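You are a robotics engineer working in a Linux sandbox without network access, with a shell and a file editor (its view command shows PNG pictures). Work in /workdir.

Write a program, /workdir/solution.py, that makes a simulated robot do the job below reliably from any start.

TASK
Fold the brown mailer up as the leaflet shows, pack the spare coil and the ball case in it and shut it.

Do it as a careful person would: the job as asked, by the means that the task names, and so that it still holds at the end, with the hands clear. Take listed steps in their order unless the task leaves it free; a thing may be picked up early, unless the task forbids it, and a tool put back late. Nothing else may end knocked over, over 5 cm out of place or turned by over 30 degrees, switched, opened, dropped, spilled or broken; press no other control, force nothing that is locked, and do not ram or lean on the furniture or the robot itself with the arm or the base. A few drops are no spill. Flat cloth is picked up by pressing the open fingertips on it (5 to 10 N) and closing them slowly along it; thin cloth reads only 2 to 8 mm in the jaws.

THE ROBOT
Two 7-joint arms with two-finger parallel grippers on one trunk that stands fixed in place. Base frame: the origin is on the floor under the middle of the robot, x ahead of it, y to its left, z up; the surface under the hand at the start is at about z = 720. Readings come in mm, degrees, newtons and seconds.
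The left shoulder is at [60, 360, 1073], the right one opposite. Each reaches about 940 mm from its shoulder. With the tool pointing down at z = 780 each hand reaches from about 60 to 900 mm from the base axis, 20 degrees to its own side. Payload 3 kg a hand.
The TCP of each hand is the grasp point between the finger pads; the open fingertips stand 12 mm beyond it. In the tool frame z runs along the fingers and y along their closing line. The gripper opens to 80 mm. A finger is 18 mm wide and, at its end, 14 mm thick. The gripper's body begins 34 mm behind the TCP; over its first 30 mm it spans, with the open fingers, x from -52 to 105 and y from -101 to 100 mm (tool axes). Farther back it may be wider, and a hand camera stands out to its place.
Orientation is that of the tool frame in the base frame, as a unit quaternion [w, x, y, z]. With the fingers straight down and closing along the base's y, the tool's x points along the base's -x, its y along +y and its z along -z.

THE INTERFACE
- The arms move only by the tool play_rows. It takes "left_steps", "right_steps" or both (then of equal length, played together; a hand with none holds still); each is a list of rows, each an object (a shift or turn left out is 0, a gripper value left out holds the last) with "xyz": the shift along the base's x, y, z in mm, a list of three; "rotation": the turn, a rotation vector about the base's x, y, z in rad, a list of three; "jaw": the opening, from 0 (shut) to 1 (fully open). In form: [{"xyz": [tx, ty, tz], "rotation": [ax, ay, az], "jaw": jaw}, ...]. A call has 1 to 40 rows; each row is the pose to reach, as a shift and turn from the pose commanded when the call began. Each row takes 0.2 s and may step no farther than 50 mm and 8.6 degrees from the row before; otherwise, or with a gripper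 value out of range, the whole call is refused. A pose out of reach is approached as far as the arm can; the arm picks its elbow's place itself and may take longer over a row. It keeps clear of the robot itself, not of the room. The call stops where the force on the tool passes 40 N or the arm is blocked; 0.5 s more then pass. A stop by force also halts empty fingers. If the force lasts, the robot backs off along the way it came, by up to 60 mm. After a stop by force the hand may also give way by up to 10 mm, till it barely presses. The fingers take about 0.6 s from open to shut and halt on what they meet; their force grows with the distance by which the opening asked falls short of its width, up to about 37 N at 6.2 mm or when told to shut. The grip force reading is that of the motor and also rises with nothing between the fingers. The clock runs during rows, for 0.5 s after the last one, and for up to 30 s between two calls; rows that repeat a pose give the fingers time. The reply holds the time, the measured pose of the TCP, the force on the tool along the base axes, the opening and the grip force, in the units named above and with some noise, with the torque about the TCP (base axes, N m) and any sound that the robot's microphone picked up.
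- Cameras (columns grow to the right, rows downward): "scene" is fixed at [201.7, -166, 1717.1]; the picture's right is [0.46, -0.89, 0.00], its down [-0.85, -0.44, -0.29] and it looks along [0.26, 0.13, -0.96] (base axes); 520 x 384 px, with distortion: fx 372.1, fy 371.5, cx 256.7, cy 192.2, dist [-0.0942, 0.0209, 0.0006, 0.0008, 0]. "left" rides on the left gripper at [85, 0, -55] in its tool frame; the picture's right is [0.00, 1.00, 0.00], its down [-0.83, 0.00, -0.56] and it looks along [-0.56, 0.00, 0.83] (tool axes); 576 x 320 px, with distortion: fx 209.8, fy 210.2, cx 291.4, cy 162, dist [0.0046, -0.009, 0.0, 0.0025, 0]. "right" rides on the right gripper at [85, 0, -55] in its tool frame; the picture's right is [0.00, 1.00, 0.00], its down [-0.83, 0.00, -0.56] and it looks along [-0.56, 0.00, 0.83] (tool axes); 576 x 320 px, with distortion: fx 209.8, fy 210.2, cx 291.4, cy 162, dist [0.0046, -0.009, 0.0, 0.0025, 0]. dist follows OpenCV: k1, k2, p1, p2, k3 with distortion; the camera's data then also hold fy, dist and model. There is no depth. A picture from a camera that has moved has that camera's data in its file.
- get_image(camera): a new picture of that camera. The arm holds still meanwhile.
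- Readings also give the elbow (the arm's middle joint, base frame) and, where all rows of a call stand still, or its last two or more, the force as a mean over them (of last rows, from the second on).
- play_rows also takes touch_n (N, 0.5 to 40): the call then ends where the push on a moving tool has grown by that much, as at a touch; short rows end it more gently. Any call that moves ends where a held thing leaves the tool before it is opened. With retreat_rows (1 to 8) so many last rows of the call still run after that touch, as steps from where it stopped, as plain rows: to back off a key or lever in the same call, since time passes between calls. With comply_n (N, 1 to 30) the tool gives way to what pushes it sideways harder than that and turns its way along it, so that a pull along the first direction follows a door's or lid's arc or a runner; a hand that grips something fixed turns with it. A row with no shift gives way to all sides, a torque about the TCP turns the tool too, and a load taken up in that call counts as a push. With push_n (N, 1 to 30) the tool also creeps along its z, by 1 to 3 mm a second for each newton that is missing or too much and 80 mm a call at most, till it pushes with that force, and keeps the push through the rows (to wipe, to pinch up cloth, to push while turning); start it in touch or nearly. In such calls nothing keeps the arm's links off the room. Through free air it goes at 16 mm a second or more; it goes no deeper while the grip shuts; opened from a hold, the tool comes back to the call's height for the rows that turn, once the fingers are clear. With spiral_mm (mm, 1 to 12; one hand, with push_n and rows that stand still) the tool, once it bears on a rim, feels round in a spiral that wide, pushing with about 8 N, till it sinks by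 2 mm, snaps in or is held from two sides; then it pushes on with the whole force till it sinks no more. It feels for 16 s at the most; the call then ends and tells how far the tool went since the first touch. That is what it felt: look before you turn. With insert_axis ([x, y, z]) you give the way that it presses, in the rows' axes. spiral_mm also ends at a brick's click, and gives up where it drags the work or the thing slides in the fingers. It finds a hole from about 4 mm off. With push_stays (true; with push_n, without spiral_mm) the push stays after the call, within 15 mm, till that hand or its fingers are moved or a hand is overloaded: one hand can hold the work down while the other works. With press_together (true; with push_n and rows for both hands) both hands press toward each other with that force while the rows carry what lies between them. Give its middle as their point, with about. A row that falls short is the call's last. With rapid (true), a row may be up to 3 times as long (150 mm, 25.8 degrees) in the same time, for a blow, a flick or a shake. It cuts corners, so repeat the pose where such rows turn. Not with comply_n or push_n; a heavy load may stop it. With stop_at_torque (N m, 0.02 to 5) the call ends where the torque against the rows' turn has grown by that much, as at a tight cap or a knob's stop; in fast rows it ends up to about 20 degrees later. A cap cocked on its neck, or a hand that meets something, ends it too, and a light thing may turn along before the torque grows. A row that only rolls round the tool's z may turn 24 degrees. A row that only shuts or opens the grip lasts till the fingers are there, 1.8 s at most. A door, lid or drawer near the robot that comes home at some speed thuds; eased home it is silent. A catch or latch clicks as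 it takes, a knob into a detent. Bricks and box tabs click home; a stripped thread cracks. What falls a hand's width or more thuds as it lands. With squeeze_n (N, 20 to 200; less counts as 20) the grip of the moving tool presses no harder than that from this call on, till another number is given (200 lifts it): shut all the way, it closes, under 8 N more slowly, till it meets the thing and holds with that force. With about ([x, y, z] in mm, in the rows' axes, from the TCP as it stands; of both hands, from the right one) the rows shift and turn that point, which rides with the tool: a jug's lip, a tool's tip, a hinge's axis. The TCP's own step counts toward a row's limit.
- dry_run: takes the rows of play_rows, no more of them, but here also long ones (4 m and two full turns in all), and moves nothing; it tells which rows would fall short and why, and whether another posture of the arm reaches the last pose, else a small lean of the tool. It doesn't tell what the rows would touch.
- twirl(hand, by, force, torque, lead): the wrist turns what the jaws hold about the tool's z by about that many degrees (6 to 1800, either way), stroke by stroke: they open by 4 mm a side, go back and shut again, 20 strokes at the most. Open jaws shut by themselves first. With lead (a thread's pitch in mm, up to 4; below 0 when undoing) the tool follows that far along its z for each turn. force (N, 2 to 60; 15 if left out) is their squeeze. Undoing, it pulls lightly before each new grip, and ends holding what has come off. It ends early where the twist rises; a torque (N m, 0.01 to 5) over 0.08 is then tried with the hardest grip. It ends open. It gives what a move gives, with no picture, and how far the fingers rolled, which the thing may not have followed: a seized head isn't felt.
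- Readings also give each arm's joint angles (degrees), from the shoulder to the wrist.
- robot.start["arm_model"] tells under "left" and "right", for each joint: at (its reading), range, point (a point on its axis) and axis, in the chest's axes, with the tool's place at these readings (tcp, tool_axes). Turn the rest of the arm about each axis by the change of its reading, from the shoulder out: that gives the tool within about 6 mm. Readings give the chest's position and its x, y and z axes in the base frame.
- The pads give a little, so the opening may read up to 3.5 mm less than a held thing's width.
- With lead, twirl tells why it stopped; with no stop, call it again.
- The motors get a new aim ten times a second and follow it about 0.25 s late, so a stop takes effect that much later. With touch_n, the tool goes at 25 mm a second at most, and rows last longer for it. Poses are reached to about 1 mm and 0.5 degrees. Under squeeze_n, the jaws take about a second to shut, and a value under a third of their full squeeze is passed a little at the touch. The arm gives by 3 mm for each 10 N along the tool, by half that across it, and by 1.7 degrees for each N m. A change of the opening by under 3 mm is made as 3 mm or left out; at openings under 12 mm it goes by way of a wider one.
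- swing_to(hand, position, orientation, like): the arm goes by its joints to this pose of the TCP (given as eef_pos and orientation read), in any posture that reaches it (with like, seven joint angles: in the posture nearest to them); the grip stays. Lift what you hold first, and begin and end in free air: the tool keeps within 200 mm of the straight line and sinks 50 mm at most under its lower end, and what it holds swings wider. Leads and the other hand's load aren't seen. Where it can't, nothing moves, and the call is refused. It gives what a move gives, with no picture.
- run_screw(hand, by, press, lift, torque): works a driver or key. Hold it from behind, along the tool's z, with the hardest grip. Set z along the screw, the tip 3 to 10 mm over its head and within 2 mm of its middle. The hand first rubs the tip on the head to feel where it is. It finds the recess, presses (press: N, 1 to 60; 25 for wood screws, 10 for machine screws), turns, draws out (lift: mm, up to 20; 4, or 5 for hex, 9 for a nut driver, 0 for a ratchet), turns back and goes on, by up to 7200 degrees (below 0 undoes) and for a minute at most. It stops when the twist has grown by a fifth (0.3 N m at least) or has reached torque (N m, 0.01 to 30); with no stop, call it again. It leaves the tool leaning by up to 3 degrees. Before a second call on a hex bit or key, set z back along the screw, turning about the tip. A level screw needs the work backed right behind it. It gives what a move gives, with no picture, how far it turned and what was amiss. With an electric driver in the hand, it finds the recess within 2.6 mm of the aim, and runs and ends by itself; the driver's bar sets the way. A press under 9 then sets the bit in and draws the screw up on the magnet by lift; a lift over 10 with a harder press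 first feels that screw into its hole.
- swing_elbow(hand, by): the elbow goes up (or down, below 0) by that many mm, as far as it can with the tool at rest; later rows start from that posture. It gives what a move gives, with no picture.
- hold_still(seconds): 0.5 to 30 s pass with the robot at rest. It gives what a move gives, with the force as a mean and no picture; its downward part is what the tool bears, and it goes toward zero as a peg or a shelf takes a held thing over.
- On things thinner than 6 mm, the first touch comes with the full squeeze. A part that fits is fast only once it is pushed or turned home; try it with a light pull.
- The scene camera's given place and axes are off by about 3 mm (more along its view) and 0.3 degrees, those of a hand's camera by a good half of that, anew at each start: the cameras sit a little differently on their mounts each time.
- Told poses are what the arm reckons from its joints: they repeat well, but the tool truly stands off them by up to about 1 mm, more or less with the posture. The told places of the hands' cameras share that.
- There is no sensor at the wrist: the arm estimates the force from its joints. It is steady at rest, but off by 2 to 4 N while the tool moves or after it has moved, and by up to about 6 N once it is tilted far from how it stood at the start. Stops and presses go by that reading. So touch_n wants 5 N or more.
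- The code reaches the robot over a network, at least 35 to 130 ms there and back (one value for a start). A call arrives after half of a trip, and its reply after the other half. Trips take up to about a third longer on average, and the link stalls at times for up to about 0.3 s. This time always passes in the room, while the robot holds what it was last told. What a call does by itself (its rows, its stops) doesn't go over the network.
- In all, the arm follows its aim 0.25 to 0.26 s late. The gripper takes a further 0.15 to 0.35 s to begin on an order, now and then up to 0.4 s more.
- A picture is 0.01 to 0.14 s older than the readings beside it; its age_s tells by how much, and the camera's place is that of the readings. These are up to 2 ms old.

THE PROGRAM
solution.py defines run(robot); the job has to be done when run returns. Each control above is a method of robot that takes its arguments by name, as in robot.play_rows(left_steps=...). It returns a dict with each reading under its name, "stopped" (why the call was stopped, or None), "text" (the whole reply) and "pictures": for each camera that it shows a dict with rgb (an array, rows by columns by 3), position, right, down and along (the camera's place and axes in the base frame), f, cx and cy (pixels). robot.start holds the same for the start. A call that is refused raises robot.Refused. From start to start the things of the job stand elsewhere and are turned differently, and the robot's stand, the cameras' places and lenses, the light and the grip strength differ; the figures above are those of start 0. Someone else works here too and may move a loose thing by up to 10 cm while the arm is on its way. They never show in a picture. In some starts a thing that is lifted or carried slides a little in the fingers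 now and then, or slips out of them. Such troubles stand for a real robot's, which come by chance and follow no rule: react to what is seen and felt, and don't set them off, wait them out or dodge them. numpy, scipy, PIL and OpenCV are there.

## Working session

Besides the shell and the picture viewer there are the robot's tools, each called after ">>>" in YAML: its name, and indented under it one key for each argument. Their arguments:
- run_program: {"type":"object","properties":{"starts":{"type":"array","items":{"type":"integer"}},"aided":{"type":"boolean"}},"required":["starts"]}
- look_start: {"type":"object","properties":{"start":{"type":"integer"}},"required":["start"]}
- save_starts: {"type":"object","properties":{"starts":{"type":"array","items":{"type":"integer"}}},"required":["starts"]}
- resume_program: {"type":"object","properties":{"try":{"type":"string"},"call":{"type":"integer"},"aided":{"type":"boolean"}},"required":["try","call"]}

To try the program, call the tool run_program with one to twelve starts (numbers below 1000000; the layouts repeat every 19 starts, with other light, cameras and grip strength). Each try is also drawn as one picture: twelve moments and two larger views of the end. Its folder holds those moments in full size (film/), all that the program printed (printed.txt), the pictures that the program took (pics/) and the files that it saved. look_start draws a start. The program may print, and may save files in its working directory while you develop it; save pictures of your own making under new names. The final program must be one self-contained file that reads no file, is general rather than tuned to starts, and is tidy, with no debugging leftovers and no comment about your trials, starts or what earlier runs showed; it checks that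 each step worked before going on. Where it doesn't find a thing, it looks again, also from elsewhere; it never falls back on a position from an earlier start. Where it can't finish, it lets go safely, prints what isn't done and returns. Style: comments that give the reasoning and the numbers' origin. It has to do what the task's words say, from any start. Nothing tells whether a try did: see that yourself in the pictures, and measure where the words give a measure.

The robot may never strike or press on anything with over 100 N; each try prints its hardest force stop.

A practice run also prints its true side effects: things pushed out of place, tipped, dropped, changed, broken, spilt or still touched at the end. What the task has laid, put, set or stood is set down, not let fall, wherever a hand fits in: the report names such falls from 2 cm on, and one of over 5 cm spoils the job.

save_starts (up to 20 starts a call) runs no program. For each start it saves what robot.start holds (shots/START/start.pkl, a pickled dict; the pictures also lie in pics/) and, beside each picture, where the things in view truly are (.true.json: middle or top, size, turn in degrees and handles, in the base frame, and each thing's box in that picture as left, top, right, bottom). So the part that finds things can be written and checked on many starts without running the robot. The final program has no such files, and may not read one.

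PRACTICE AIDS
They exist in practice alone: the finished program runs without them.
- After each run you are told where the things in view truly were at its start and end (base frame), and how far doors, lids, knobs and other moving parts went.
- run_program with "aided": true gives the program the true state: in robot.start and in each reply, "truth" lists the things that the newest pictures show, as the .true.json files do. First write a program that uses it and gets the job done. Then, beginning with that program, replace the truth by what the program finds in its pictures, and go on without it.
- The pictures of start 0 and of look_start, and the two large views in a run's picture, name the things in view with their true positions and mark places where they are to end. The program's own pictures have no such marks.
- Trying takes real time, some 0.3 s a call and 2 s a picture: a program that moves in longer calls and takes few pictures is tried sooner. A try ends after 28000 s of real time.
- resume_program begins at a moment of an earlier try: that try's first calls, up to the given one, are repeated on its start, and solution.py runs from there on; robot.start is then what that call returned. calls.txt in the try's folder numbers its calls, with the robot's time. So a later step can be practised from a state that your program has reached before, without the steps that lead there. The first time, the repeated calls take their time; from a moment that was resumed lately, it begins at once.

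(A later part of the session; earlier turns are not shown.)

View /tmp/m1.png

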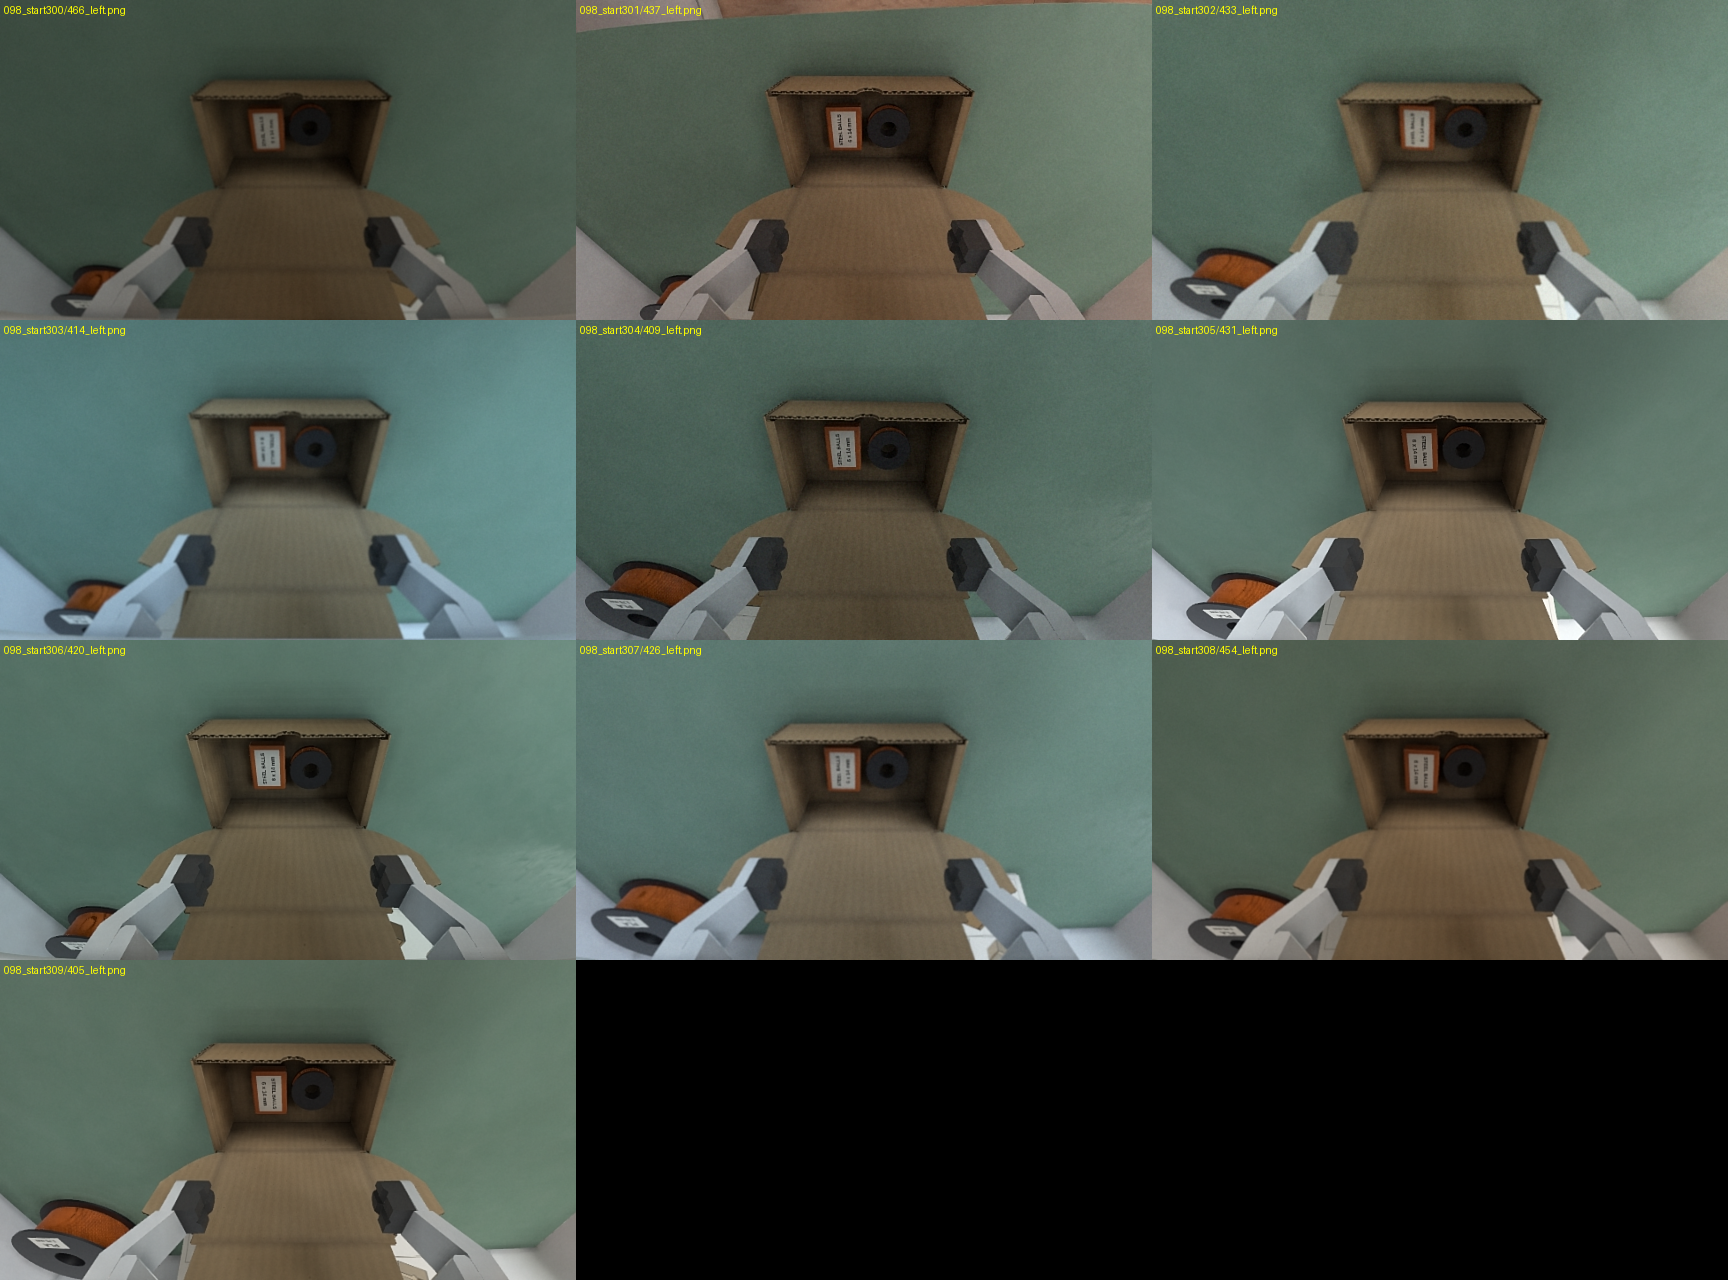

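```bash
cd /workdir; sed -n 760,1493p solution.py
```

```text
        wish = self.work_place().point((SIDE[hand] * 340, 20))
        wish[0] -= 5 * min(now.lean[0] + PACK_LEAN, 0)  # a hand that leans back cannot come as near
        best = np.argmin(np.hypot(plan.X - wish[0], plan.Y - wish[1]) + 1000 * ~free)
        goal = vec(plan.X.flat[best], plan.Y.flat[best])
        down = self.at_table(goal, now.camera, now.lean)
        self.arms.move({hand: [now.but(z=now.z + 12), down.but(z=now.z + 12), down.but(z=down.z + 12)]}, step=20)
        self.arms.move({hand: [down]}, step=6)
        self.arms.grip(hand, 80)
        self.items[name] = {**self.items[name], "x": goal[0], "y": goal[1]}
        self.arms.move({hand: [down.but(z=140)]})

    # Bringing the blank to the work place.

    def work_place(self):
        """Where the blank is folded: between the arms, with its lid away from the robot.

        The arms work best at x = 520. But the front wall, which ends 113 before the middle, has to lie on the table,
        and the tuck flap, which ends 270 behind it, has to stay short of the leaflet. A little to the left and turned
        by 2 degrees, the work keeps the right elbow off the wall.
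        """
        return Frame((min(max(520, self.edge + 122), self.foot - 295), 20), -92)

    def placed(self):
        off = self.work_place().local(self.box.xy)
        return np.abs(off).max() < 12 and abs(wrap(self.box.yaw - self.work_place().yaw)) < 3.5

    def slide_path(self):
        """The blank's frames on its way to the work place: straight there, and then round about the pivot."""
        goal, start = self.work_place(), self.box
        turn = wrap(goal.yaw - start.yaw)
        turn += np.clip(turn, -2.5, 2.5)  # by so much the blank trails the fingers, which have some play in their nooks
        way = [(xy, start.yaw) for xy in np.linspace(start.point(PIVOT), goal.point(PIVOT), 8)]
        way += [(goal.point(PIVOT), start.yaw + part) for part in np.linspace(0, turn, 2 + int(abs(turn) / 8))[1:]]
        return [Frame(xy - turned(PIVOT, yaw), yaw) for xy, yaw in way]

    def room_to_spare(self):
        """For each cell of the plan, its distance from where the blank will pass and the fingers will work."""
        solids = [solid for frame in self.slide_path() for solid in mailer_shape(frame.state())]
        fingers = prism(((-265, -120), (265, -120), (265, 130), (190, 240), (-190, 240), (-265, 130)), 0, 0)
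        return self.plan.distance(self.plan.drawn(solids + set_on_table([fingers], self.work_place().state())))

    def in_the_way(self, name):
        """The case's corners are 34 from its middle, so 45 leaves a centimetre."""
        return self.plan.at(self.room_to_spare(), Frame.of(self.items[name]).xy) < 45

    def slide_blank(self):
        """One stroke toward the work place.

        A fingertip pressed on the card skids as readily as the card does on the table, so the blank is moved by its
        edges: the shut hands stand in two opposite nooks of its outline, lower than the card is thick.
        """
        def pegs(nooks, frame, gap=1.5, z=1.6):
            half = np.abs(turned(np.diag((HALF_FINGER, FINGER)), -frame.yaw)).sum(0)
            return {hand: Pose(frame.point(nook + np.sign(nook) * (half + gap)), z, 180, jaw=0).on_tip()
                    for hand, nook in zip(SIDE, nooks)}

        def stroke(nooks):
            """The path, for as long as the hands are within reach and do not cross."""
            def possible(frame):
                left, right = (pose.xy for pose in pegs(nooks, frame).values())
                reach = [np.linalg.norm(xy - SHOULDER[hand]) for hand, xy in zip(SIDE, (left, right))]
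                return (left - right)[1] > 140 and 300 < min(reach) and max(reach) < 760
            return list(takewhile(possible, self.slide_path()))

        def follow(*stands, **options):
            self.arms.move({hand: [stand[hand] for stand in stands] for hand in SIDE}, **options)

        nooks = max((pair[::order] for pair in NOOKS for order in (1, -1)), key=lambda nooks: len(stroke(nooks)))
        path = stroke(nooks)
        if not path:
            raise Trouble("the blank lies out of reach")
        self.arms.travel(pegs(nooks, path[0], gap=12, z=12), height=60)
        follow(pegs(nooks, path[0], gap=12), step=4)
        if max(self.arms.lag(hand)[2] for hand in SIDE) > 1:
            raise Trouble("a hand came down on something")
        follow(*(pegs(nooks, frame) for frame in path), step=12)
        self.mailer.update(path[-1].state())
        follow(pegs(nooks, path[-1], gap=8), pegs(nooks, path[-1], gap=8, z=12), step=5)

    # Folding a flap that lies flat. Forces are set as lags (see Arms.give), so that they last from call to call.

    def hold_down(self, hand, xy, away, lean, height=110):
        """Press the card to the table with both fingertips, leaning away from the other hand.

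        22 N hold it against a flap's 15, and leave room under the robot's limit of 40.
        """
        pose = Pose(xy, CARD + corner_drop(lean), away, lean * heading(away), jaw=50).on_tip()
        self.arms.travel({hand: pose.but(z=pose.z + 8)}, self.box, height)
        self.go(hand, pose.but(z=pose.z - 22 * self.arms.give(hand)), step=2)

    def bear_down(self, hand, pose, force):
        """Go to the pose, but at the height at which the hand presses with that force on what it now touches."""
        self.go(hand, pose.but(z=self.arms.measured(hand).z - force * self.arms.give(hand)), step=1, yielding=True)

    @staticmethod
    def flap_finger(hinge, out, floor=TIP):
        """How to place a shut hand at a flap that runs from the hinge toward the bearing out.

        floor is the TCP's height with the fingertips on the table.
        """
        def finger(reach, z, lean=0):
            """The pose with the fingertip's inner corner so far out from the hinge and above the table."""
            reach, z = vec(reach, z + floor - TIP) + HALF_FINGER * heading(-lean)
            return Pose(hinge + reach * heading(out), z, out, lean * heading(out)).on_tip()
        return finger

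    def pick_edge(self, hand, hinge, out, length, rise=45, load=15.5, deeper=0.0):
        """Lift the free edge of a flat flap by the friction of a finger, and leave the flap standing ajar.

        No finger fits under the card. So it presses on the edge with load newtons, toward the hinge, and swings up
        about the hinge to rise degrees. The other hand holds the blank, and meanwhile by deeper newtons more.
        """
        holder = OTHER[hand]
        hold = self.arms.at(holder, self.box)
        # The arm's height is good to only 1 mm, a third of the card, so the finger feels for the table by the edge.
        finger = self.flap_finger(hinge, out)
        self.arms.travel({hand: finger(length + 8, 5).but(jaw=0)}, self.box)
        self.go(hand, finger(length + 8, -1.5), step=0.8)
        floor = max(self.arms.measured(hand).z, TIP + 0.2)
        finger = self.flap_finger(hinge, out, floor)
        self.go(hand, finger(length + 8, 2), finger(length + 5, 0.7), step=3)
        # Creep up to the edge and load it. Once it is met, the holder pushes back, or the blank would follow the push.
        reach, lag, give = length + 2, 0, self.arms.give(hand)
        load, deeper = (load + 1.5 * self.retries) * give, (deeper + 2 * self.retries) * self.arms.give(holder)
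        while lag < load:
            reach -= np.clip(load + 0.8 - lag, 1.2, 4)
            if reach < length - 20:
                raise Trouble("the flap's edge is not where it was seen")
            counter = hold.but(xy=hold.xy + 3 * heading(out), z=hold.z - deeper) if lag > 1.3 else hold
            self.arms.move({hand: [finger(reach, 0.7)], holder: [counter]}, self.box, step=1)
            lag = self.arms.lag(hand, self.box)[:2] @ heading(out)
        # The arc is laid about the hinge as it was felt, and is too tight by the lag of 16 N.
        finger = self.flap_finger(hinge + (reach + lag - length) * heading(out), out, floor)
        self.go(hand, *(finger(*((length - 1 - 16 * give) * heading(a) + (0, 2))) for a in np.linspace(0, rise, 12)))
        self.arms.wait(5)
        lifted = np.linalg.norm(self.arms.lag(hand)) > 6 * give
        # Ease the flap back to about half the angle, where it rests, so that it does not snap off the finger.
        *easing, clear = (finger(*((length + more) * heading(rise * part)))
                          for more, part in ((-5, 0.7), (-2, 0.5), (7, 0.5)))
        self.go(hand, *easing, step=4)
        self.arms.move({hand: [clear], holder: [hold]}, self.box, step=3)
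        if not lifted:
            raise Trouble("the flap slipped off the finger")
        return finger

    def get_under(self, hand, crease, hinge, out, length, **options):
        """Bring a finger before the flap's edge, and the edge off the table unless it is already."""
        if self.mailer.get(crease, 0) < 15:
            return self.pick_edge(hand, hinge, out, length, **options)
        finger = self.flap_finger(hinge, out)
        self.arms.travel({hand: finger(length + 12, 10).but(jaw=0)}, self.box)
        return finger

    def push_over(self, hand, finger, length, angle, seconds, lean):
        """Slip the finger under a flap that stands ajar, bend it over to the angle, hold it, and let it spring back.

        The hand leans outward more as it goes, up to lean, to keep clear of the holder.
        """
        def behind(degrees):
            tilt = min(lean, 4 + degrees / 3)
            if degrees + tilt < 85:  # the flap's edge rides on the finger's side, 8 mm up
                return finger(*((length - 4) * heading(degrees) - 8 * heading(90 - tilt)), tilt)
            radius = np.interp(degrees, (90, angle), (length - 11, length - 18))  # the tip's corner is on its back
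            return finger(*(radius * heading(degrees) + CARD / 2 * heading(degrees - 90) + (0, CARD / 2)), tilt)

        self.go(hand, finger(length + 7, 5, 10), finger(length - 5, 5, 10), step=4)
        self.go(hand, *map(behind, np.linspace(24, angle, 14)), step=7)
        self.arms.wait(seconds)
        self.go(hand, behind(100), behind(80), finger(length / 2 + 5, length - 8, 15), step=8)
        self.go(hand, finger(length / 2 + 15, length + 10))

    def loosen_side(self, side):
        """Leave the end of a side flap standing ajar, at about 28 degrees.

        Lifting an edge takes a firm hold on the base, which the walls will soon put out of reach.
        """
        hand, out = SIDE_HAND[side], 90 - side * 90
        hinge = vec(side * (HALF_BASE_X + WALL + WALL_TOP / 2), 0)
        self.hold_down(OTHER[hand], (-side * 35, 0), out + 180, 12)
        self.pick_edge(hand, hinge, out, INNER_WALL + WALL_TOP / 2 + 2, rise=55)
        self.retire()

    def front_wall(self):
        """The hands face each other across the base. The holder moves in for the bend, once the edge is up."""
        self.arms.swing("right", self.box.pose(Pose((40, -130), 130, -90)))
        self.hold_down("left", (20, 88), 105, 22)
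        # Along this line the blank skids sooner, so the edge gets less load and the blank a firmer hold.
        finger = self.get_under("right", "front wall", vec(26, -HALF_BASE_Y), -90, WALL, load=12, deeper=7)
        self.go("right", finger(WALL + 12, 15, 10))
        self.hold_down("left", (10, 30), 105, 28, height=35)
        self.push_over("right", finger, WALL, 157, 11, 22)
        self.mailer.update({hand + " front ear": -22 for hand in SIDE})  # the table has bent them back
        self.retire()

    def back_ear(self, side):
        """The back ears are creased while their wall lies flat, as nothing would hold the wall once it is up."""
        hand, y = SIDE_HAND[side], 78  # near the middle of the ear's free edge, and clear of the side wall
        self.hold_down(OTHER[hand], (-side * 42, y), 90 + side * 90, 21)
        finger = self.get_under(hand, hand + " back ear", vec(side * EAR_HINGE, y), 90 - side * 90, EAR)
        self.push_over(hand, finger, EAR, 146, 10, 24)
        self.retire()

    def front_ear(self, side):
        """A front ear stands on edge, so it is pinched from above near its end and led round its crease."""
        hand = SIDE_HAND[side]

        def astride(degrees):
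            along = 90 - side * (90 - degrees)
            return Pose(vec(side * EAR_HINGE, -HALF_BASE_Y) + 43 * heading(along), 38, along)

        self.hold_down(OTHER[hand], (-side * 140, 25), 90 + side * 90, 15)
        # Wide open, the fingers come down round the ear whether it is straight or bent back.
        self.arms.travel({hand: astride(15).but(xy=astride(0).xy - (0, 5), jaw=60)}, self.box)
        self.go(hand, astride(15))
        self.arms.pinch(hand, 20)
        # It has to rest at about 85: sticking out more, it would catch on the rising side wall.
        self.go(hand, *map(astride, np.linspace(15, 153, 20)))
        self.arms.wait(11)
        self.go(hand, *map(astride, np.linspace(153, 90, 9)))
        self.arms.grip(hand, 25)
        self.go(hand, astride(90).but(z=110))
        self.retire()

    # The back wall. Its ears meet the base at 90 degrees, so it cannot be over-bent. A hand holds it up by the lid
    # till the side walls are locked over the ears, and steadies the whole box that way.

    @staticmethod
    def on_back_wall(x, along, off, degrees):
        """xy and z of a point that rides on the back wall: so far along it from its crease, and off its inner face."""
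        y, z = vec(HALF_BASE_Y, CARD / 2) + turned((along, off), degrees)
        return (x, y), z

    def lid_grip(self, hand, degrees, along=194, back=0, x=48, lean=38):
        """A pinch on the tuck flap, which runs from 163 to 218 along the back wall and the lid in one plane.

        The hand stands x to its own side and leans out that way, to leave the other side wall free. back tips the
        fingers back from that plane.
        """
        side = SIDE[hand]
        xy, z = self.on_back_wall(side * x, along, 0, degrees)
        upright = Pose(xy, z, 90 - side * 90, (side * lean, 0)).rotation()
        return Pose.of(xy, z, Rotation.from_euler("x", degrees - back - 90, degrees=True) * upright)

    def box_place(self):
        """With the lid off the table the box needs less room, so it can stand nearer to where the arms work best."""
        return Frame((min(max(525, self.edge + 110), self.foot - 200), 20), self.work_place().yaw)

    def draw_box(self, hand, goal):
        """Draw the box along the table with the hand that holds it."""
        self.arms.move({hand: [self.arms.at(hand, self.box)]}, goal, step=6)
        self.mailer.update(goal.state())

    def back_wall(self):
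        """The left hand turns the wall up by its standing ear, as by a crank. The right one takes over at the lid."""
        def crank(degrees, off=30):
            # From this lean the camera clears the table at the start, and the gripper clears the front ear at 60.
            return Pose(*self.on_back_wall(-EAR_HINGE - 2, 36, off, degrees), 90, (0, 33 - degrees))
< truncated lines 258-431 >
...r, counted in parts of that thing's outline."""
        self.arms.travel({"left": Pose((0, -25), 190, -90, jaw=80)}, self.box, 190)
        view = View(*self.arms.snapshot("left"), self.edge)
        floor = view.mask(set_on_table([prism(rectangle(156, 96), 0, ITEM_HEIGHT)], self.mailer))
        for name, item in ITEMS.items():
            self.inside[name] = view.maps[name][floor].sum() / view.mask(item.shape(self.mailer)).sum()
        self.retire("left")

    # The lid.

    def wing(self, side):
        """Push a wing of the upright lid round from behind with shut fingers, till it rests square to the lid."""
        hand, angle = SIDE_HAND[side], 157

        def behind(degrees, gap=0.0):
            """The fingertips, some 10 mm in radius, on the wing's back: 44 from its crease, where it is broadest."""
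            x, y = turned((44, CARD / 2 + gap + 10), -degrees)
            # The hand leans out to clear the one on the lid, and more and more forward to clear the lid itself.
            out, front = (np.interp(degrees, (20, 140), leans) for leans in ((50, 40), (0, 28)))
            return Pose((side * (WING_HINGE + x), HALF_BASE_Y + y), 128, -90, (side * out, -front), jaw=0).on_tip()

        start = behind(0, gap=12)
        self.go(hand, start.but(xy=(side * 225, -15), z=140), start.but(xy=start.xy + (side * 70, 0)), start)
        self.go(hand, *map(behind, np.linspace(0, 30, 6)), step=3)  # slowly while the crease first gives
        self.go(hand, *map(behind, np.linspace(30, angle, 18)), step=6)
        self.arms.wait(10)
        self.go(hand, *map(behind, np.linspace(angle, 70, 6)), step=15)
        self.go(hand, behind(70).but(xy=(side * 200, -15), z=140))
        self.retire(hand)

    @staticmethod
    def on_lid(lid, along, off=0.0):
        """(y, z) of a point that rides on the lid: so far from its crease and off its outer face."""
        return vec(HALF_BASE_Y, CARD / 2 + WALL) + turned((along, -off), 90 + lid)

    def on_flap(self, lid, flap, along, off=0.0):
        """The same for the tuck flap."""
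        return self.on_lid(lid, LID) + turned((along, -off), 90 + lid + flap)

    def bend_flap(self, hand):
        """Pinch the tuck flap and turn it forward about its crease. It rests at about 47, and shut does the rest."""
        angle, along, lean = 85, 35, -15  # leaning a little across, the arm can follow till the hand is level

        def holding(flap, press=4):
            y, z = self.on_flap(0, flap, along)
            rotation = Rotation.from_euler("x", flap, degrees=True) * self.lid_grip(hand, 90, lean=lean).rotation()
            return Pose.of((0, y), z - press, rotation)

        self.take_lid(hand, 0, WALL + LID + along, lean)
        self.lid_hand = None  # the hand does not stay, should anything go wrong
        self.go(hand, *map(holding, np.linspace(0, angle, 19)), step=4)
        self.arms.wait(9)
        self.go(hand, *(holding(flap, 0) for flap in np.linspace(angle - 5, 0.6 * angle, 7)))
        self.arms.grip(hand, 40)
        self.go(hand, self.arms.at(hand, self.box).backed(50), step=15)
        self.go(hand, Pose((SIDE[hand] * 170, -40), 220, -90 + SIDE[hand] * 45))
        self.retire(hand)

    def shut(self, hand):
        """Shut the lid with one hand astride its front corner: one fingertip on the flap, the other on the lid.

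        The flap's edge passes behind the front wall only if it is bent to about 110 degrees when the lid is at 60.
        Squeezed between the two fingers it keeps that angle, and the light box feels no push that would slide it.
        """
        def astride(front, rear, sag=2.0):
            """The pose that puts the inner edges of the two fingertips at these points (y, z), less the sag."""
            y, z = (front + rear) / 2
            lean, opening = np.degrees(np.arctan2(*(rear - front)[::-1])), np.linalg.norm(rear - front)
            return Pose((0, y), z - sag, 90 - SIDE[hand] * 90, (0, -lean), jaw=min(opening, 80)).on_tip()

        def folding(lid, flap, opening=66):
            """The front finger alone bends the flap."""
            front = self.on_flap(lid, flap, 34, CARD / 2)
            return astride(front, front + opening * heading(lid - 36))

        def closing(lid, flap=111):
            """Both fingers touch."""
            return astride(self.on_flap(lid, flap, 34, CARD / 2), self.on_lid(lid, 62, CARD / 2))

        def pressing(lid, lean, sag=2):
            """The rear finger alone presses the lid. The hand straightens, which lifts the other off the front wall."""
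            rear = self.on_lid(lid, 62, CARD / 2)
            return astride(rear - closing(0).jaw * heading(lean), rear, sag)

        # A lid that has been down before hangs low. The front finger draws it up again, so the flap clears the wall.
        lid, flap = self.mailer["lid"], self.mailer["tuck flap"]
        up = min(lid, 38)
        self.arms.travel({hand: folding(lid, flap - 17)}, self.box, height=240)
        self.go(hand, *map(folding, np.linspace(lid, up, 14), np.linspace(flap - 7, 105, 14)), step=4)
        self.go(hand, *(folding(up, 105, opening) for opening in (62, 58, 54, 50)), closing(up + 4, 108), yielding=True)
        self.go(hand, *map(closing, [*np.arange(up + 8, 62, 2.7), 64]), step=5, yielding=True)
        self.go(hand, pressing(68, 17), pressing(73, 11), pressing(80, 5), step=3, yielding=True)
        self.go(hand, pressing(90, 0, 3), pressing(90, 0, 8), step=2, yielding=True)  # home, with about 11 N
        self.arms.wait(3)
        self.go(hand, pressing(90, 0, 0), pressing(90, 0, -4), pressing(90, 0, -20), step=2, yielding=True)
        self.retire(hand)

    # The steps. Each makes a move, looks at what came of it, and makes it again if need be.

    def attempts(self, count=3):
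        """Count the tries of a step, and give up after the last."""
        for self.retries in range(count):
            yield
        raise Trouble("it did not work in %d tries" % count)

    def dare(self, action, *arguments):
        """Carry out a move, and say whether it went through. If not, get the hands clear for a look."""
        try:
            action(*arguments)
            return True
        except Trouble as trouble:
            print("Trouble: %s." % trouble)
            self.back_off()
            return False

    def fold(self, crease, least, angles, action, *arguments):
        """Repeat the action till the crease is seen to keep the least angle. angles: where it may come to rest."""
        for _ in self.attempts(4):
            self.dare(action, *arguments)
            self.look([{crease: angle} for angle in angles])
            if self.mailer[crease] >= least:
                return

    def lay_out(self):
        """Clear the coil and the case out of the way, and slide the blank to the work place."""
        def advance():
            blocking = [name for name in ITEMS if self.in_the_way(name)]
            if blocking:
                self.set_aside(blocking[0], self.take(blocking[0]))
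            elif not self.placed():
                self.slide_blank()
            self.retire()
            self.look()

        self.survey()
        for _ in self.attempts(8):
            if not self.dare(advance):
                self.survey()
            elif self.placed() and not any(map(self.in_the_way, ITEMS)):
                break
        # Each camera sits askew by about a pixel. The flat blank, placed by both together, shows by how much.
        views = self.look()
        unshifted = {**self.mailer, **dict.fromkeys(CAMERA_SHIFTS, 0)}
        self.mailer, _ = refine(views, "card", mailer_shape, unshifted, dict.fromkeys(CAMERA_SHIFTS, 2))
        self.laid_out = True

    def loosen_sides(self):
        for hand, side in SIDE.items():
            self.fold(hand + " inner wall", 15, range(0, 50, 7), self.loosen_side, side)

    def raise_front(self):
        self.fold("front wall", 70, range(0, 101, 10), self.front_wall)

    def turn_ears_in(self):
        for hand, side in SIDE.items():
            self.fold(hand + " back ear", 65, range(0, 101, 10), self.back_ear, side)
        for hand, side in SIDE.items():
            # With card behind it, a look tells only whether this ear still sticks out. So the move has to be whole too.
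            crease = hand + " front ear"
            for _ in self.attempts():
                whole = self.dare(self.front_ear, side)
                self.look([{crease: 87}, {crease: -22}])
                if whole and self.mailer[crease] > 55:
                    break

    def raise_back(self):
        outcomes = [{"back wall": angle} for angle in range(0, 101, 5)]
        for _ in self.attempts():
            self.dare(self.back_wall)
            self.look(outcomes[:14])  # the crank goes no farther than 60
            if self.lid_hand:
                self.dare(self.stand_back_wall)
                self.look(outcomes)
                if self.mailer["back wall"] > 78:
                    return
                self.drop_lid()
                self.look(outcomes)

    def hold_lid(self, hand, *grip):
        """Have this hand, or none, steady the box by its lid. Taking hold or letting go shifts the box a little."""
        if self.lid_hand not in (None, hand):
            self.drop_lid()
            self.look()
        if self.lid_hand != hand:
            for _ in self.attempts():
                self.dare(self.take_lid, hand, *grip)
                self.look()
                if self.lid_hand:
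                    return

    def lock_side(self, hand):
        side, creases = SIDE[hand], [hand + name for name in (" outer wall", " wall top", " inner wall")]
        # Locked; then as it springs back from a roll, from being raised, and from being scooped; and untouched.
        outcomes = [dict(zip(creases, angles)) for angles in
                    ((90, 85, 95), (70, 60, 85), (51, 39, 72), (48, 3, 42), (25, 10, 55), (0, 0, 55), (0, 0, 28))]

        def raise_and_roll():
            if self.mailer.get(creases[0], 0) < 20:
                self.raise_side(side)
            self.roll_side(side)

        self.hold_lid(OTHER[hand])
        for _ in self.attempts():
            self.dare(raise_and_roll)
            # A wall that is not locked springs out again, which shows best from nearly above it.
            now = self.arms.at(hand, self.box)
            self.go(hand, now.but(xy=(side * 110, now.xy[1])))
            self.look(outcomes)
            self.retire(hand)
            if self.mailer[creases[0]] > 78:
                return

    def stand_box(self, aside=0.0):
        """See that the open box stands at its place, or so far aside of that along its own x."""
        place = self.box_place()
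        goal = Frame(place.point((aside, 0)), place.yaw)
        for _ in self.attempts(4):
            if np.linalg.norm(goal.xy - self.box.xy) < 25 and abs(wrap(goal.yaw - self.box.yaw)) < 8:
                return
            self.dare(self.move_box, goal)
            self.look()

    def make_room(self, name, least=0):
        """Draw the box away from a thing that has come to lie close beside it, by 180 if it touches the wall."""
        xy = Frame.of(self.items[name]).xy
        side = np.sign(self.box.local(xy)[0])
        self.stand_box(-side * np.clip(HAND_ROOM + 20 - side * self.box_place().local(xy)[0], least, 180))

    def put_in(self, name):
        """A thing adds about two thirds of its outline to the colour seen in the box.

        Only such a gain counts, as the coil's copper winding has the colour of the case.
        """
        before = self.inside[name]
        self.hold_lid(None)
        for _ in self.attempts(5):
            self.make_room(name)
            self.dare(self.pack, name)
            self.retire()
            self.look()
            self.look_inside()
            if self.inside[name] > before + 0.25:
                self.stand_box()
                return
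            try:
                self.find_again(name)
            except Trouble:  # it may lean on the wall, and then it falls flat as that is drawn away
                self.make_room(name, 180)
                self.find_again(name)

    def turn_wings_in(self):
        """A wing's angle shows only from the other side, so both are judged when both hands are free again."""
        angles, enough = (92, 75, 55, 30, 0), 82  # a wing that is less far in would land on the side wall
        for _ in self.attempts():
            for hand, side in SIDE.items():
                if self.mailer[hand + " wing"] < enough:
                    self.hold_lid(OTHER[hand], 30, 198)  # high and near the middle, clear of the wings
                    if self.dare(self.wing, side):
                        self.mailer[hand + " wing"] = angles[0]
            self.drop_lid()
            self.look([{"left wing": left, "right wing": right} for left in angles for right in angles])
            if min(self.mailer[hand + " wing"] for hand in SIDE) >= enough:
                return

    def shut_lid(self):
        self.fold("tuck flap", 30, range(0, 71, 10), self.bend_flap, "left")
        outcomes = [{"lid": 90, "tuck flap": 90}]
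        outcomes += [{"lid": lid, "tuck flap": flap} for lid in range(0, 80, 15) for flap in (45, 65)]
        for _ in self.attempts():
            self.dare(self.shut, "left")
            self.arms.wait(5)  # a lid whose flap is not tucked in springs open meanwhile
            self.look(outcomes)
            if self.mailer["lid"] > 78 and self.mailer["tuck flap"] > 78:
                return

    def steps(self):
        return [("lay the blank out between the arms", self.lay_out),
                ("loosen the side walls", self.loosen_sides),
                ("raise the front wall", self.raise_front),
                ("turn the ears in", self.turn_ears_in),
                ("raise the back wall", self.raise_back),
                ("roll the left wall over and lock it", lambda: self.lock_side("left")),
                ("roll the right wall over and lock it", lambda: self.lock_side("right")),
                ("pack the spare coil", lambda: self.put_in("coil")),
                ("pack the ball case", lambda: self.put_in("case")),
                ("turn the lid's wings in", self.turn_wings_in),
                ("shut the lid and tuck its flap in", self.shut_lid)]


def run(robot):
    job = Job(robot)
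    steps = job.steps()
    for number, (name, step) in enumerate(steps):
        try:
            step()
        except (Trouble, robot.Refused) as trouble:
            print("Could not %s: %s." % (name, trouble))
            print("Not done: %s." % "; ".join(name for name, _ in steps[number:]))
            job.lid_hand = None
            if job.mailer:  # or else the hands have not left their lookouts
                with suppress(Trouble, robot.Refused):
                    job.back_off()
            return
    print("The mailer is folded, packed and shut.")
```

```bash
cd /workdir; for s in 300 302 305; do echo == $s; grep -n "left the tool" runs/098_start$s/calls.txt | cut -c1-260; done; head -5 runs/098_start308/calls.txt | cut -c1-300; grep -n "passed its limit" runs/098_start30*/calls.txt | cut -c1-220
```

```text
== 300
== 302
== 305
1 3.5 s play_rows
2 3.6 s get_image
3 3.6 s get_image
4 6.0 s play_rows
5 6.0 s get_image
```

View /workdir/runs/098_start308/film.png

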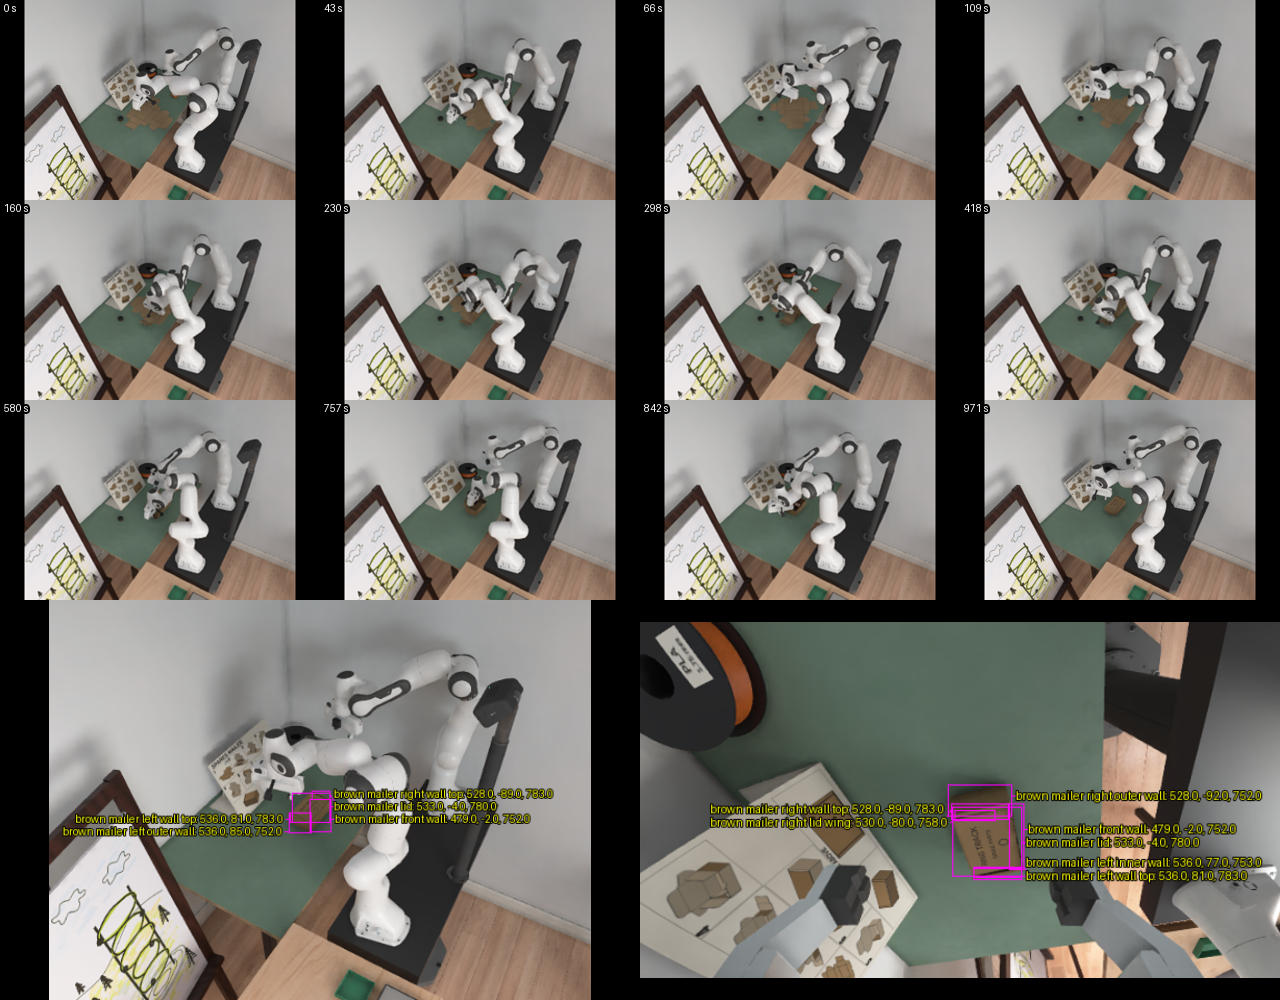

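```bash
cd /workdir; sed -n 640,760p solution.py; sed -n 1,75p runs/098_start308/calls.txt | paste - - - - - ; sed -n '345,482p' runs/098_start308/calls.txt | paste - - - - - -; ls runs/098_start308/pics/*.png | xargs -n1 basename | tr '\n' ' '
```

```text
    def plans(self):
        """Ever better plans of the table, as the hands go from one lookout to the next."""
        snapshots = []
        for x, y in LOOKOUTS:
            self.arms.travel({hand: Pose((x, -side * y), LOOK_HEIGHT, -side * 90, (0, side * 15), jaw=80)
                              for hand, side in SIDE.items()}, height=LOOK_HEIGHT)
            snapshots += map(self.arms.snapshot, SIDE)
            # The fingers hide a part of each picture, which takes a second lookout to fill in.
            if len(snapshots) > 2:
                self.edge = self.edge or Plan([View(*snapshot) for snapshot in snapshots]).front_edge()
                views = [View(*snapshot, self.edge) for snapshot in snapshots]
                yield Plan(views), views

    def survey(self):
        """Find the flat blank, the coil, the case, and whatever else stands on the table."""
        for plan, views in self.plans():
            mailer, _ = plan.find("card", mailer_shape, range(0, 360, 5), self.edge)
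            mailer, found = refine(views, "card", mailer_shape, mailer, {"x": 20, "y": 20, "yaw": 10})
            plan.add_ground(mailer_shape(mailer))
            items = {name: plan.find(name, item.shape, item.turns, self.edge) for name, item in ITEMS.items()}
            if found > GOOD_FIT and all(score > 0.7 for _, score in items.values()):
                self.mailer, self.items = mailer, {name: state for name, (state, _) in items.items()}
                self.plan, self.obstacles = plan, plan.obstacles(self.edge)
                self.foot = plan.X[self.obstacles & (np.abs(plan.Y) < 200)].min(initial=plan.X.max())
                return
        raise Trouble("the mailer, the coil and the case were not all found")

    def find_again(self, name):
        for plan, _ in self.plans():
            plan.add_ground(mailer_shape(self.mailer))
            state, score = plan.find(name, ITEMS[name].shape, ITEMS[name].turns, self.edge)
            if score > 0.7:
                self.items[name] = state
                return
        raise Trouble("the %s was not found" % name)

    def look(self, guesses=()):
        """Update the mailer's place and creases from the free hands' cameras, and return the views.

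        guesses are the ways in which it may have been folded since the last look.
        """
        spread = {"x": 20, "y": 20, "yaw": 10, **{name: 3 for name in CREASES if name in self.mailer}}
        spread.update({name: 8 for guess in guesses for name in guess})
        for stride in (1, 5, 3):
            views = [View(*self.arms.snapshot(hand), self.edge) for hand in self.free_hands()]
            state, found = refine(views, "card", mailer_shape, search(views, self.mailer, guesses, stride), spread)
            if found > GOOD_FIT:
                self.mailer = state
                return views
            # It may have been moved, so seek it more widely, and from a little higher and farther out.
            aims = {hand: self.arms.at(hand) for hand in self.free_hands()}
            self.arms.move({hand: [aim.but(xy=aim.xy + (30, 0), z=aim.z + 30)] for hand, aim in aims.items()})
        raise Trouble("the mailer does not look as it should")

    # Taking the coil and the case.

    @staticmethod
    def at_table(xy, camera, lean):
        """The pose with the fingertips at this spot and their lowest edge 5 mm up, which clears the blank."""
        return Pose(xy, 5 + corner_drop(np.linalg.norm(lean)), camera, lean).on_tip()

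    def grasp_pose(self, hand, name):
        """The best way to take the thing, and its width that way."""
        item, frame = ITEMS[name], Frame.of(self.items[name])
        gripper = prism(((-54, -105), (40, -105), (112, -30), (112, 30), (40, 105), (-54, 105)), 0, 0)
        standing = [solid for solid in mailer_shape(self.mailer) if solid[:, 2].max() > TABLE + 45]
        tall = self.obstacles | self.plan.drawn(standing)
        # An upright hand is good for 760 mm from its shoulder, and for 4 mm more with each degree that it leans back.
        home = SHOULDER[hand] - frame.xy
        back = home * np.clip((np.linalg.norm(home) - 760) / 4, 0, 30) / np.linalg.norm(home)

        def cost(bearing):
            """Worst is a gripper over something tall, or a lean along its closing line; next width; least turning."""
            camera = frame.yaw + bearing
            overlap = (tall * self.plan.drawn(set_on_table([gripper], {**self.items[name], "yaw": camera}))).sum()
            turn = abs(wrap(camera - self.arms.mid_wrist(hand, frame.xy)))
            return 15 * overlap + 40 * abs(back @ heading(camera + 90)) + 10 * item.widths[bearing] + turn

        bearing = min(item.widths, key=cost)
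        camera, width = frame.yaw + bearing, item.widths[bearing]
        # Taken with the lean that the hand will have in the box, the thing hangs level there.
        lean = back @ heading(camera) if np.linalg.norm(back) > 3 else PACK_LEAN
        return self.at_table(frame.xy, camera, lean * heading(camera)).but(jaw=min(width + 30, 80)), width

    def take(self, name):
        """Look at the thing from close above, since it may have been moved, and grip it. Returns the hand."""
        item, spread = ITEMS[name], {"x": 10, "y": 10, "yaw": 20}
        for _ in range(4):
            if self.laid_out and abs(self.box.local(Frame.of(self.items[name]).xy)[0]) < HAND_ROOM - 25:
                raise Trouble("the %s lies too near the box for the gripper" % name)
            hand = "left" if self.items[name]["y"] > self.box.xy[1] else "right"
            hover = self.grasp_pose(hand, name)[0].backed(125).but(jaw=80)
            # From a lookout, the way stays above the raised lid, whose flap ends at 218.
            self.arms.travel({hand: hover}, height=250 if self.arms.at(hand).z > 250 else hover.z)
            view = View(*self.arms.snapshot(hand), self.edge)
            plan = Plan([view])
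            plan.add_ground(mailer_shape(self.mailer))
            state, score = plan.find(name, item.shape, item.turns, self.edge)
            fits = [refine([view], "thing", item.shape, {**state, "yaw": yaw}, spread) for yaw in item.turns]
            state, found = max(fits, key=lambda fit: fit[1])
            if score < 0.6 or found < 0.4:  # less than usual, as the blank may lie behind a part of the outline
                self.find_again(name)
                continue
            self.items[name] = state
            grasp, width = self.grasp_pose(hand, name)
            if np.linalg.norm(grasp.backed(125).xy - hover.xy) < 25:  # or else look again from right above it
                self.arms.move({hand: [grasp.backed(125), grasp.backed(30)]})
                self.arms.move({hand: [grasp]}, step=10, knocks=0)
                held = self.arms.grip(hand, 0, squeeze_n=25)
                if abs(held - width) > 5:
                    raise Trouble("the %s is not between the fingers" % name)
                return hand
        raise Trouble("the %s could not be made out from close by" % name)

    def set_aside(self, name, hand):
        """Carry the held thing, 12 mm above the table, to a free spot beside the work place, and set it down."""
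        plan, now = self.plan, self.arms.at(hand)
        free = (self.room_to_spare() > 65) & (plan.distance(self.obstacles) > 130)
        free &= (plan.X > self.edge + 80) & (plan.ground > 0.5)
        wish = self.work_place().point((SIDE[hand] * 340, 20))
1 3.5 s play_rows	2 3.6 s get_image	3 3.6 s get_image	4 6.0 s play_rows	5 6.0 s get_image
6 6.1 s get_image	7 9.7 s play_rows	8 9.8 s get_image	9 15.4 s play_rows	10 16.6 s play_rows
11 18.2 s play_rows	12 20.2 s play_rows	13 21.1 s play_rows	14 22.3 s play_rows	15 23.7 s play_rows
16 25.1 s swing_to	17 25.9 s play_rows	18 28.7 s swing_to	19 29.4 s play_rows	20 29.5 s get_image
21 29.5 s get_image	22 32.8 s play_rows	23 34.0 s play_rows	24 42.5 s play_rows	25 45.3 s play_rows
26 46.8 s play_rows	27 48.0 s play_rows	28 50.8 s swing_to	29 51.9 s play_rows	30 55.1 s swing_to
31 56.6 s play_rows	32 56.7 s get_image	33 56.7 s get_image	34 57.9 s play_rows	35 58.0 s get_image
36 58.0 s get_image	37 59.1 s play_rows	38 59.2 s get_image	39 59.2 s get_image	40 60.3 s play_rows
41 61.8 s swing_to	42 63.3 s swing_to	43 64.0 s play_rows	44 65.6 s play_rows	45 65.6 s get_image
46 65.7 s get_image	47 68.0 s play_rows	48 68.0 s get_image	49 68.1 s get_image	50 72.0 s play_rows
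51 73.2 s play_rows	52 80.3 s play_rows	53 81.9 s play_rows	54 83.0 s play_rows	55 85.7 s swing_to
56 86.8 s play_rows	57 90.0 s swing_to	58 91.4 s play_rows	59 91.4 s get_image	60 91.5 s get_image
61 94.7 s play_rows	62 95.9 s play_rows	63 103.6 s play_rows	64 105.2 s play_rows	65 106.3 s play_rows
66 109.2 s swing_to	67 110.3 s play_rows	68 113.1 s swing_to	69 114.5 s play_rows	70 114.5 s get_image
71 114.6 s get_image	72 114.7 s get_image	73 114.8 s get_image	74 117.9 s play_rows	75 120.2 s play_rows
345 713.8 s play_rows	346 715.9 s play_rows	347 715.9 s get_image	348 717.3 s swing_to	349 718.1 s play_rows	350 719.2 s play_rows
351 720.8 s play_rows	352 722.1 s play_rows	353 724.5 s play_rows	354 725.9 s swing_to	355 727.0 s play_rows	356 727.1 s get_image
357 727.2 s get_image	358 730.9 s play_rows	359 732.4 s play_rows	360 734.2 s play_rows	361 735.9 s play_rows	362 737.1 s play_rows
363 740.0 s play_rows	364 741.6 s swing_to	365 742.8 s play_rows	366 742.8 s get_image	367 742.9 s get_image	368 745.7 s play_rows
369 745.8 s get_image	370 747.3 s play_rows	371 748.5 s play_rows	372 750.3 s play_rows	373 754.3 s play_rows	374 757.2 s play_rows
375 759.4 s play_rows	376 760.5 s play_rows	377 761.5 s play_rows	378 763.4 s play_rows	379 765.1 s swing_to	380 766.2 s play_rows
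381 766.2 s get_image	382 766.3 s get_image	383 769.5 s play_rows	384 769.6 s get_image	385 771.7 s play_rows	386 773.2 s swing_to
387 774.0 s play_rows	388 778.6 s play_rows	389 778.7 s get_image	390 780.3 s play_rows	391 781.5 s play_rows	392 783.3 s play_rows
393 785.3 s play_rows	394 788.2 s play_rows	395 790.4 s play_rows	396 791.5 s play_rows	397 792.6 s play_rows	398 794.5 s play_rows
399 796.1 s swing_to	400 797.2 s play_rows	401 797.3 s get_image	402 797.3 s get_image	403 800.5 s play_rows	404 800.5 s get_image
405 802.7 s play_rows	406 804.2 s swing_to	407 805.0 s play_rows	408 807.1 s play_rows	409 808.2 s play_rows	410 809.8 s play_rows
411 811.7 s play_rows	412 811.8 s get_image	413 815.9 s play_rows	414 819.2 s play_rows	415 825.6 s play_rows	416 836.1 s hold_still
417 837.9 s play_rows	418 839.0 s play_rows	419 841.6 s play_rows	420 843.0 s swing_to	421 844.3 s play_rows	422 845.7 s play_rows
423 847.2 s play_rows	424 848.6 s play_rows	425 851.7 s play_rows	426 853.1 s swing_to	427 854.2 s play_rows	428 854.3 s get_image
429 854.4 s get_image	430 856.9 s play_rows	431 858.0 s play_rows	432 859.4 s play_rows	433 861.3 s play_rows	434 861.4 s get_image
435 865.5 s play_rows	436 868.8 s play_rows	437 875.1 s play_rows	438 885.7 s hold_still	439 887.5 s play_rows	440 888.6 s play_rows
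441 891.3 s play_rows	442 892.8 s swing_to	443 894.1 s play_rows	444 895.3 s play_rows	445 896.6 s play_rows	446 898.0 s play_rows
447 900.3 s play_rows	448 901.7 s swing_to	449 902.9 s play_rows	450 902.9 s get_image	451 903.0 s get_image	452 905.7 s play_rows
453 906.9 s play_rows	454 908.4 s play_rows	455 910.2 s play_rows	456 914.5 s play_rows	457 924.1 s hold_still	458 926.0 s play_rows
459 927.2 s play_rows	460 928.5 s play_rows	461 930.9 s play_rows	462 932.2 s play_rows	463 933.6 s swing_to	464 934.8 s play_rows
465 934.8 s get_image	466 934.9 s get_image	467 937.7 s play_rows	468 941.3 s play_rows	469 942.8 s play_rows	470 947.8 s play_rows
471 949.8 s play_rows	472 950.5 s play_rows	473 951.5 s play_rows	474 953.6 s play_rows	475 957.1 s hold_still	476 960.5 s play_rows
477 962.6 s play_rows	478 964.1 s swing_to	479 965.2 s play_rows	480 970.8 s hold_still	481 970.8 s get_image	482 970.9 s get_image
000_left.png 000_right.png 000_scene.png 002_left.png 003_right.png 006_left.png 007_right.png 009_right.png 024_left.png 025_right.png 040_left.png 041_right.png 043_left.png 044_right.png 046_left.png 047_right.png 055_left.png 056_right.png 058_left.png 059_right.png 073_left.png 074_right.png 086_left.png 087_right.png 088_left.png 089_right.png 112_left.png 113_right.png 134_left.png 135_right.png 166_left.png 167_right.png 192_left.png 193_right.png 219_left.png 220_right.png 238_left.png 239_right.png 257_left.png 258_right.png 279_left.png 291_left.png 336_left.png 346_left.png 347_right.png 352_right.png 394_right.png 404_left.png 405_right.png 414_left.png 415_right.png 417_left.png 430_left.png 431_right.png 433_left.png 438_right.png 451_left.png 452_right.png 454_left.png 462_left.png 479_left.png 480_right.png 485_right.png 502_left.png 503_right.png 518_left.png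 519_right.png 534_left.png 535_right.png 
```

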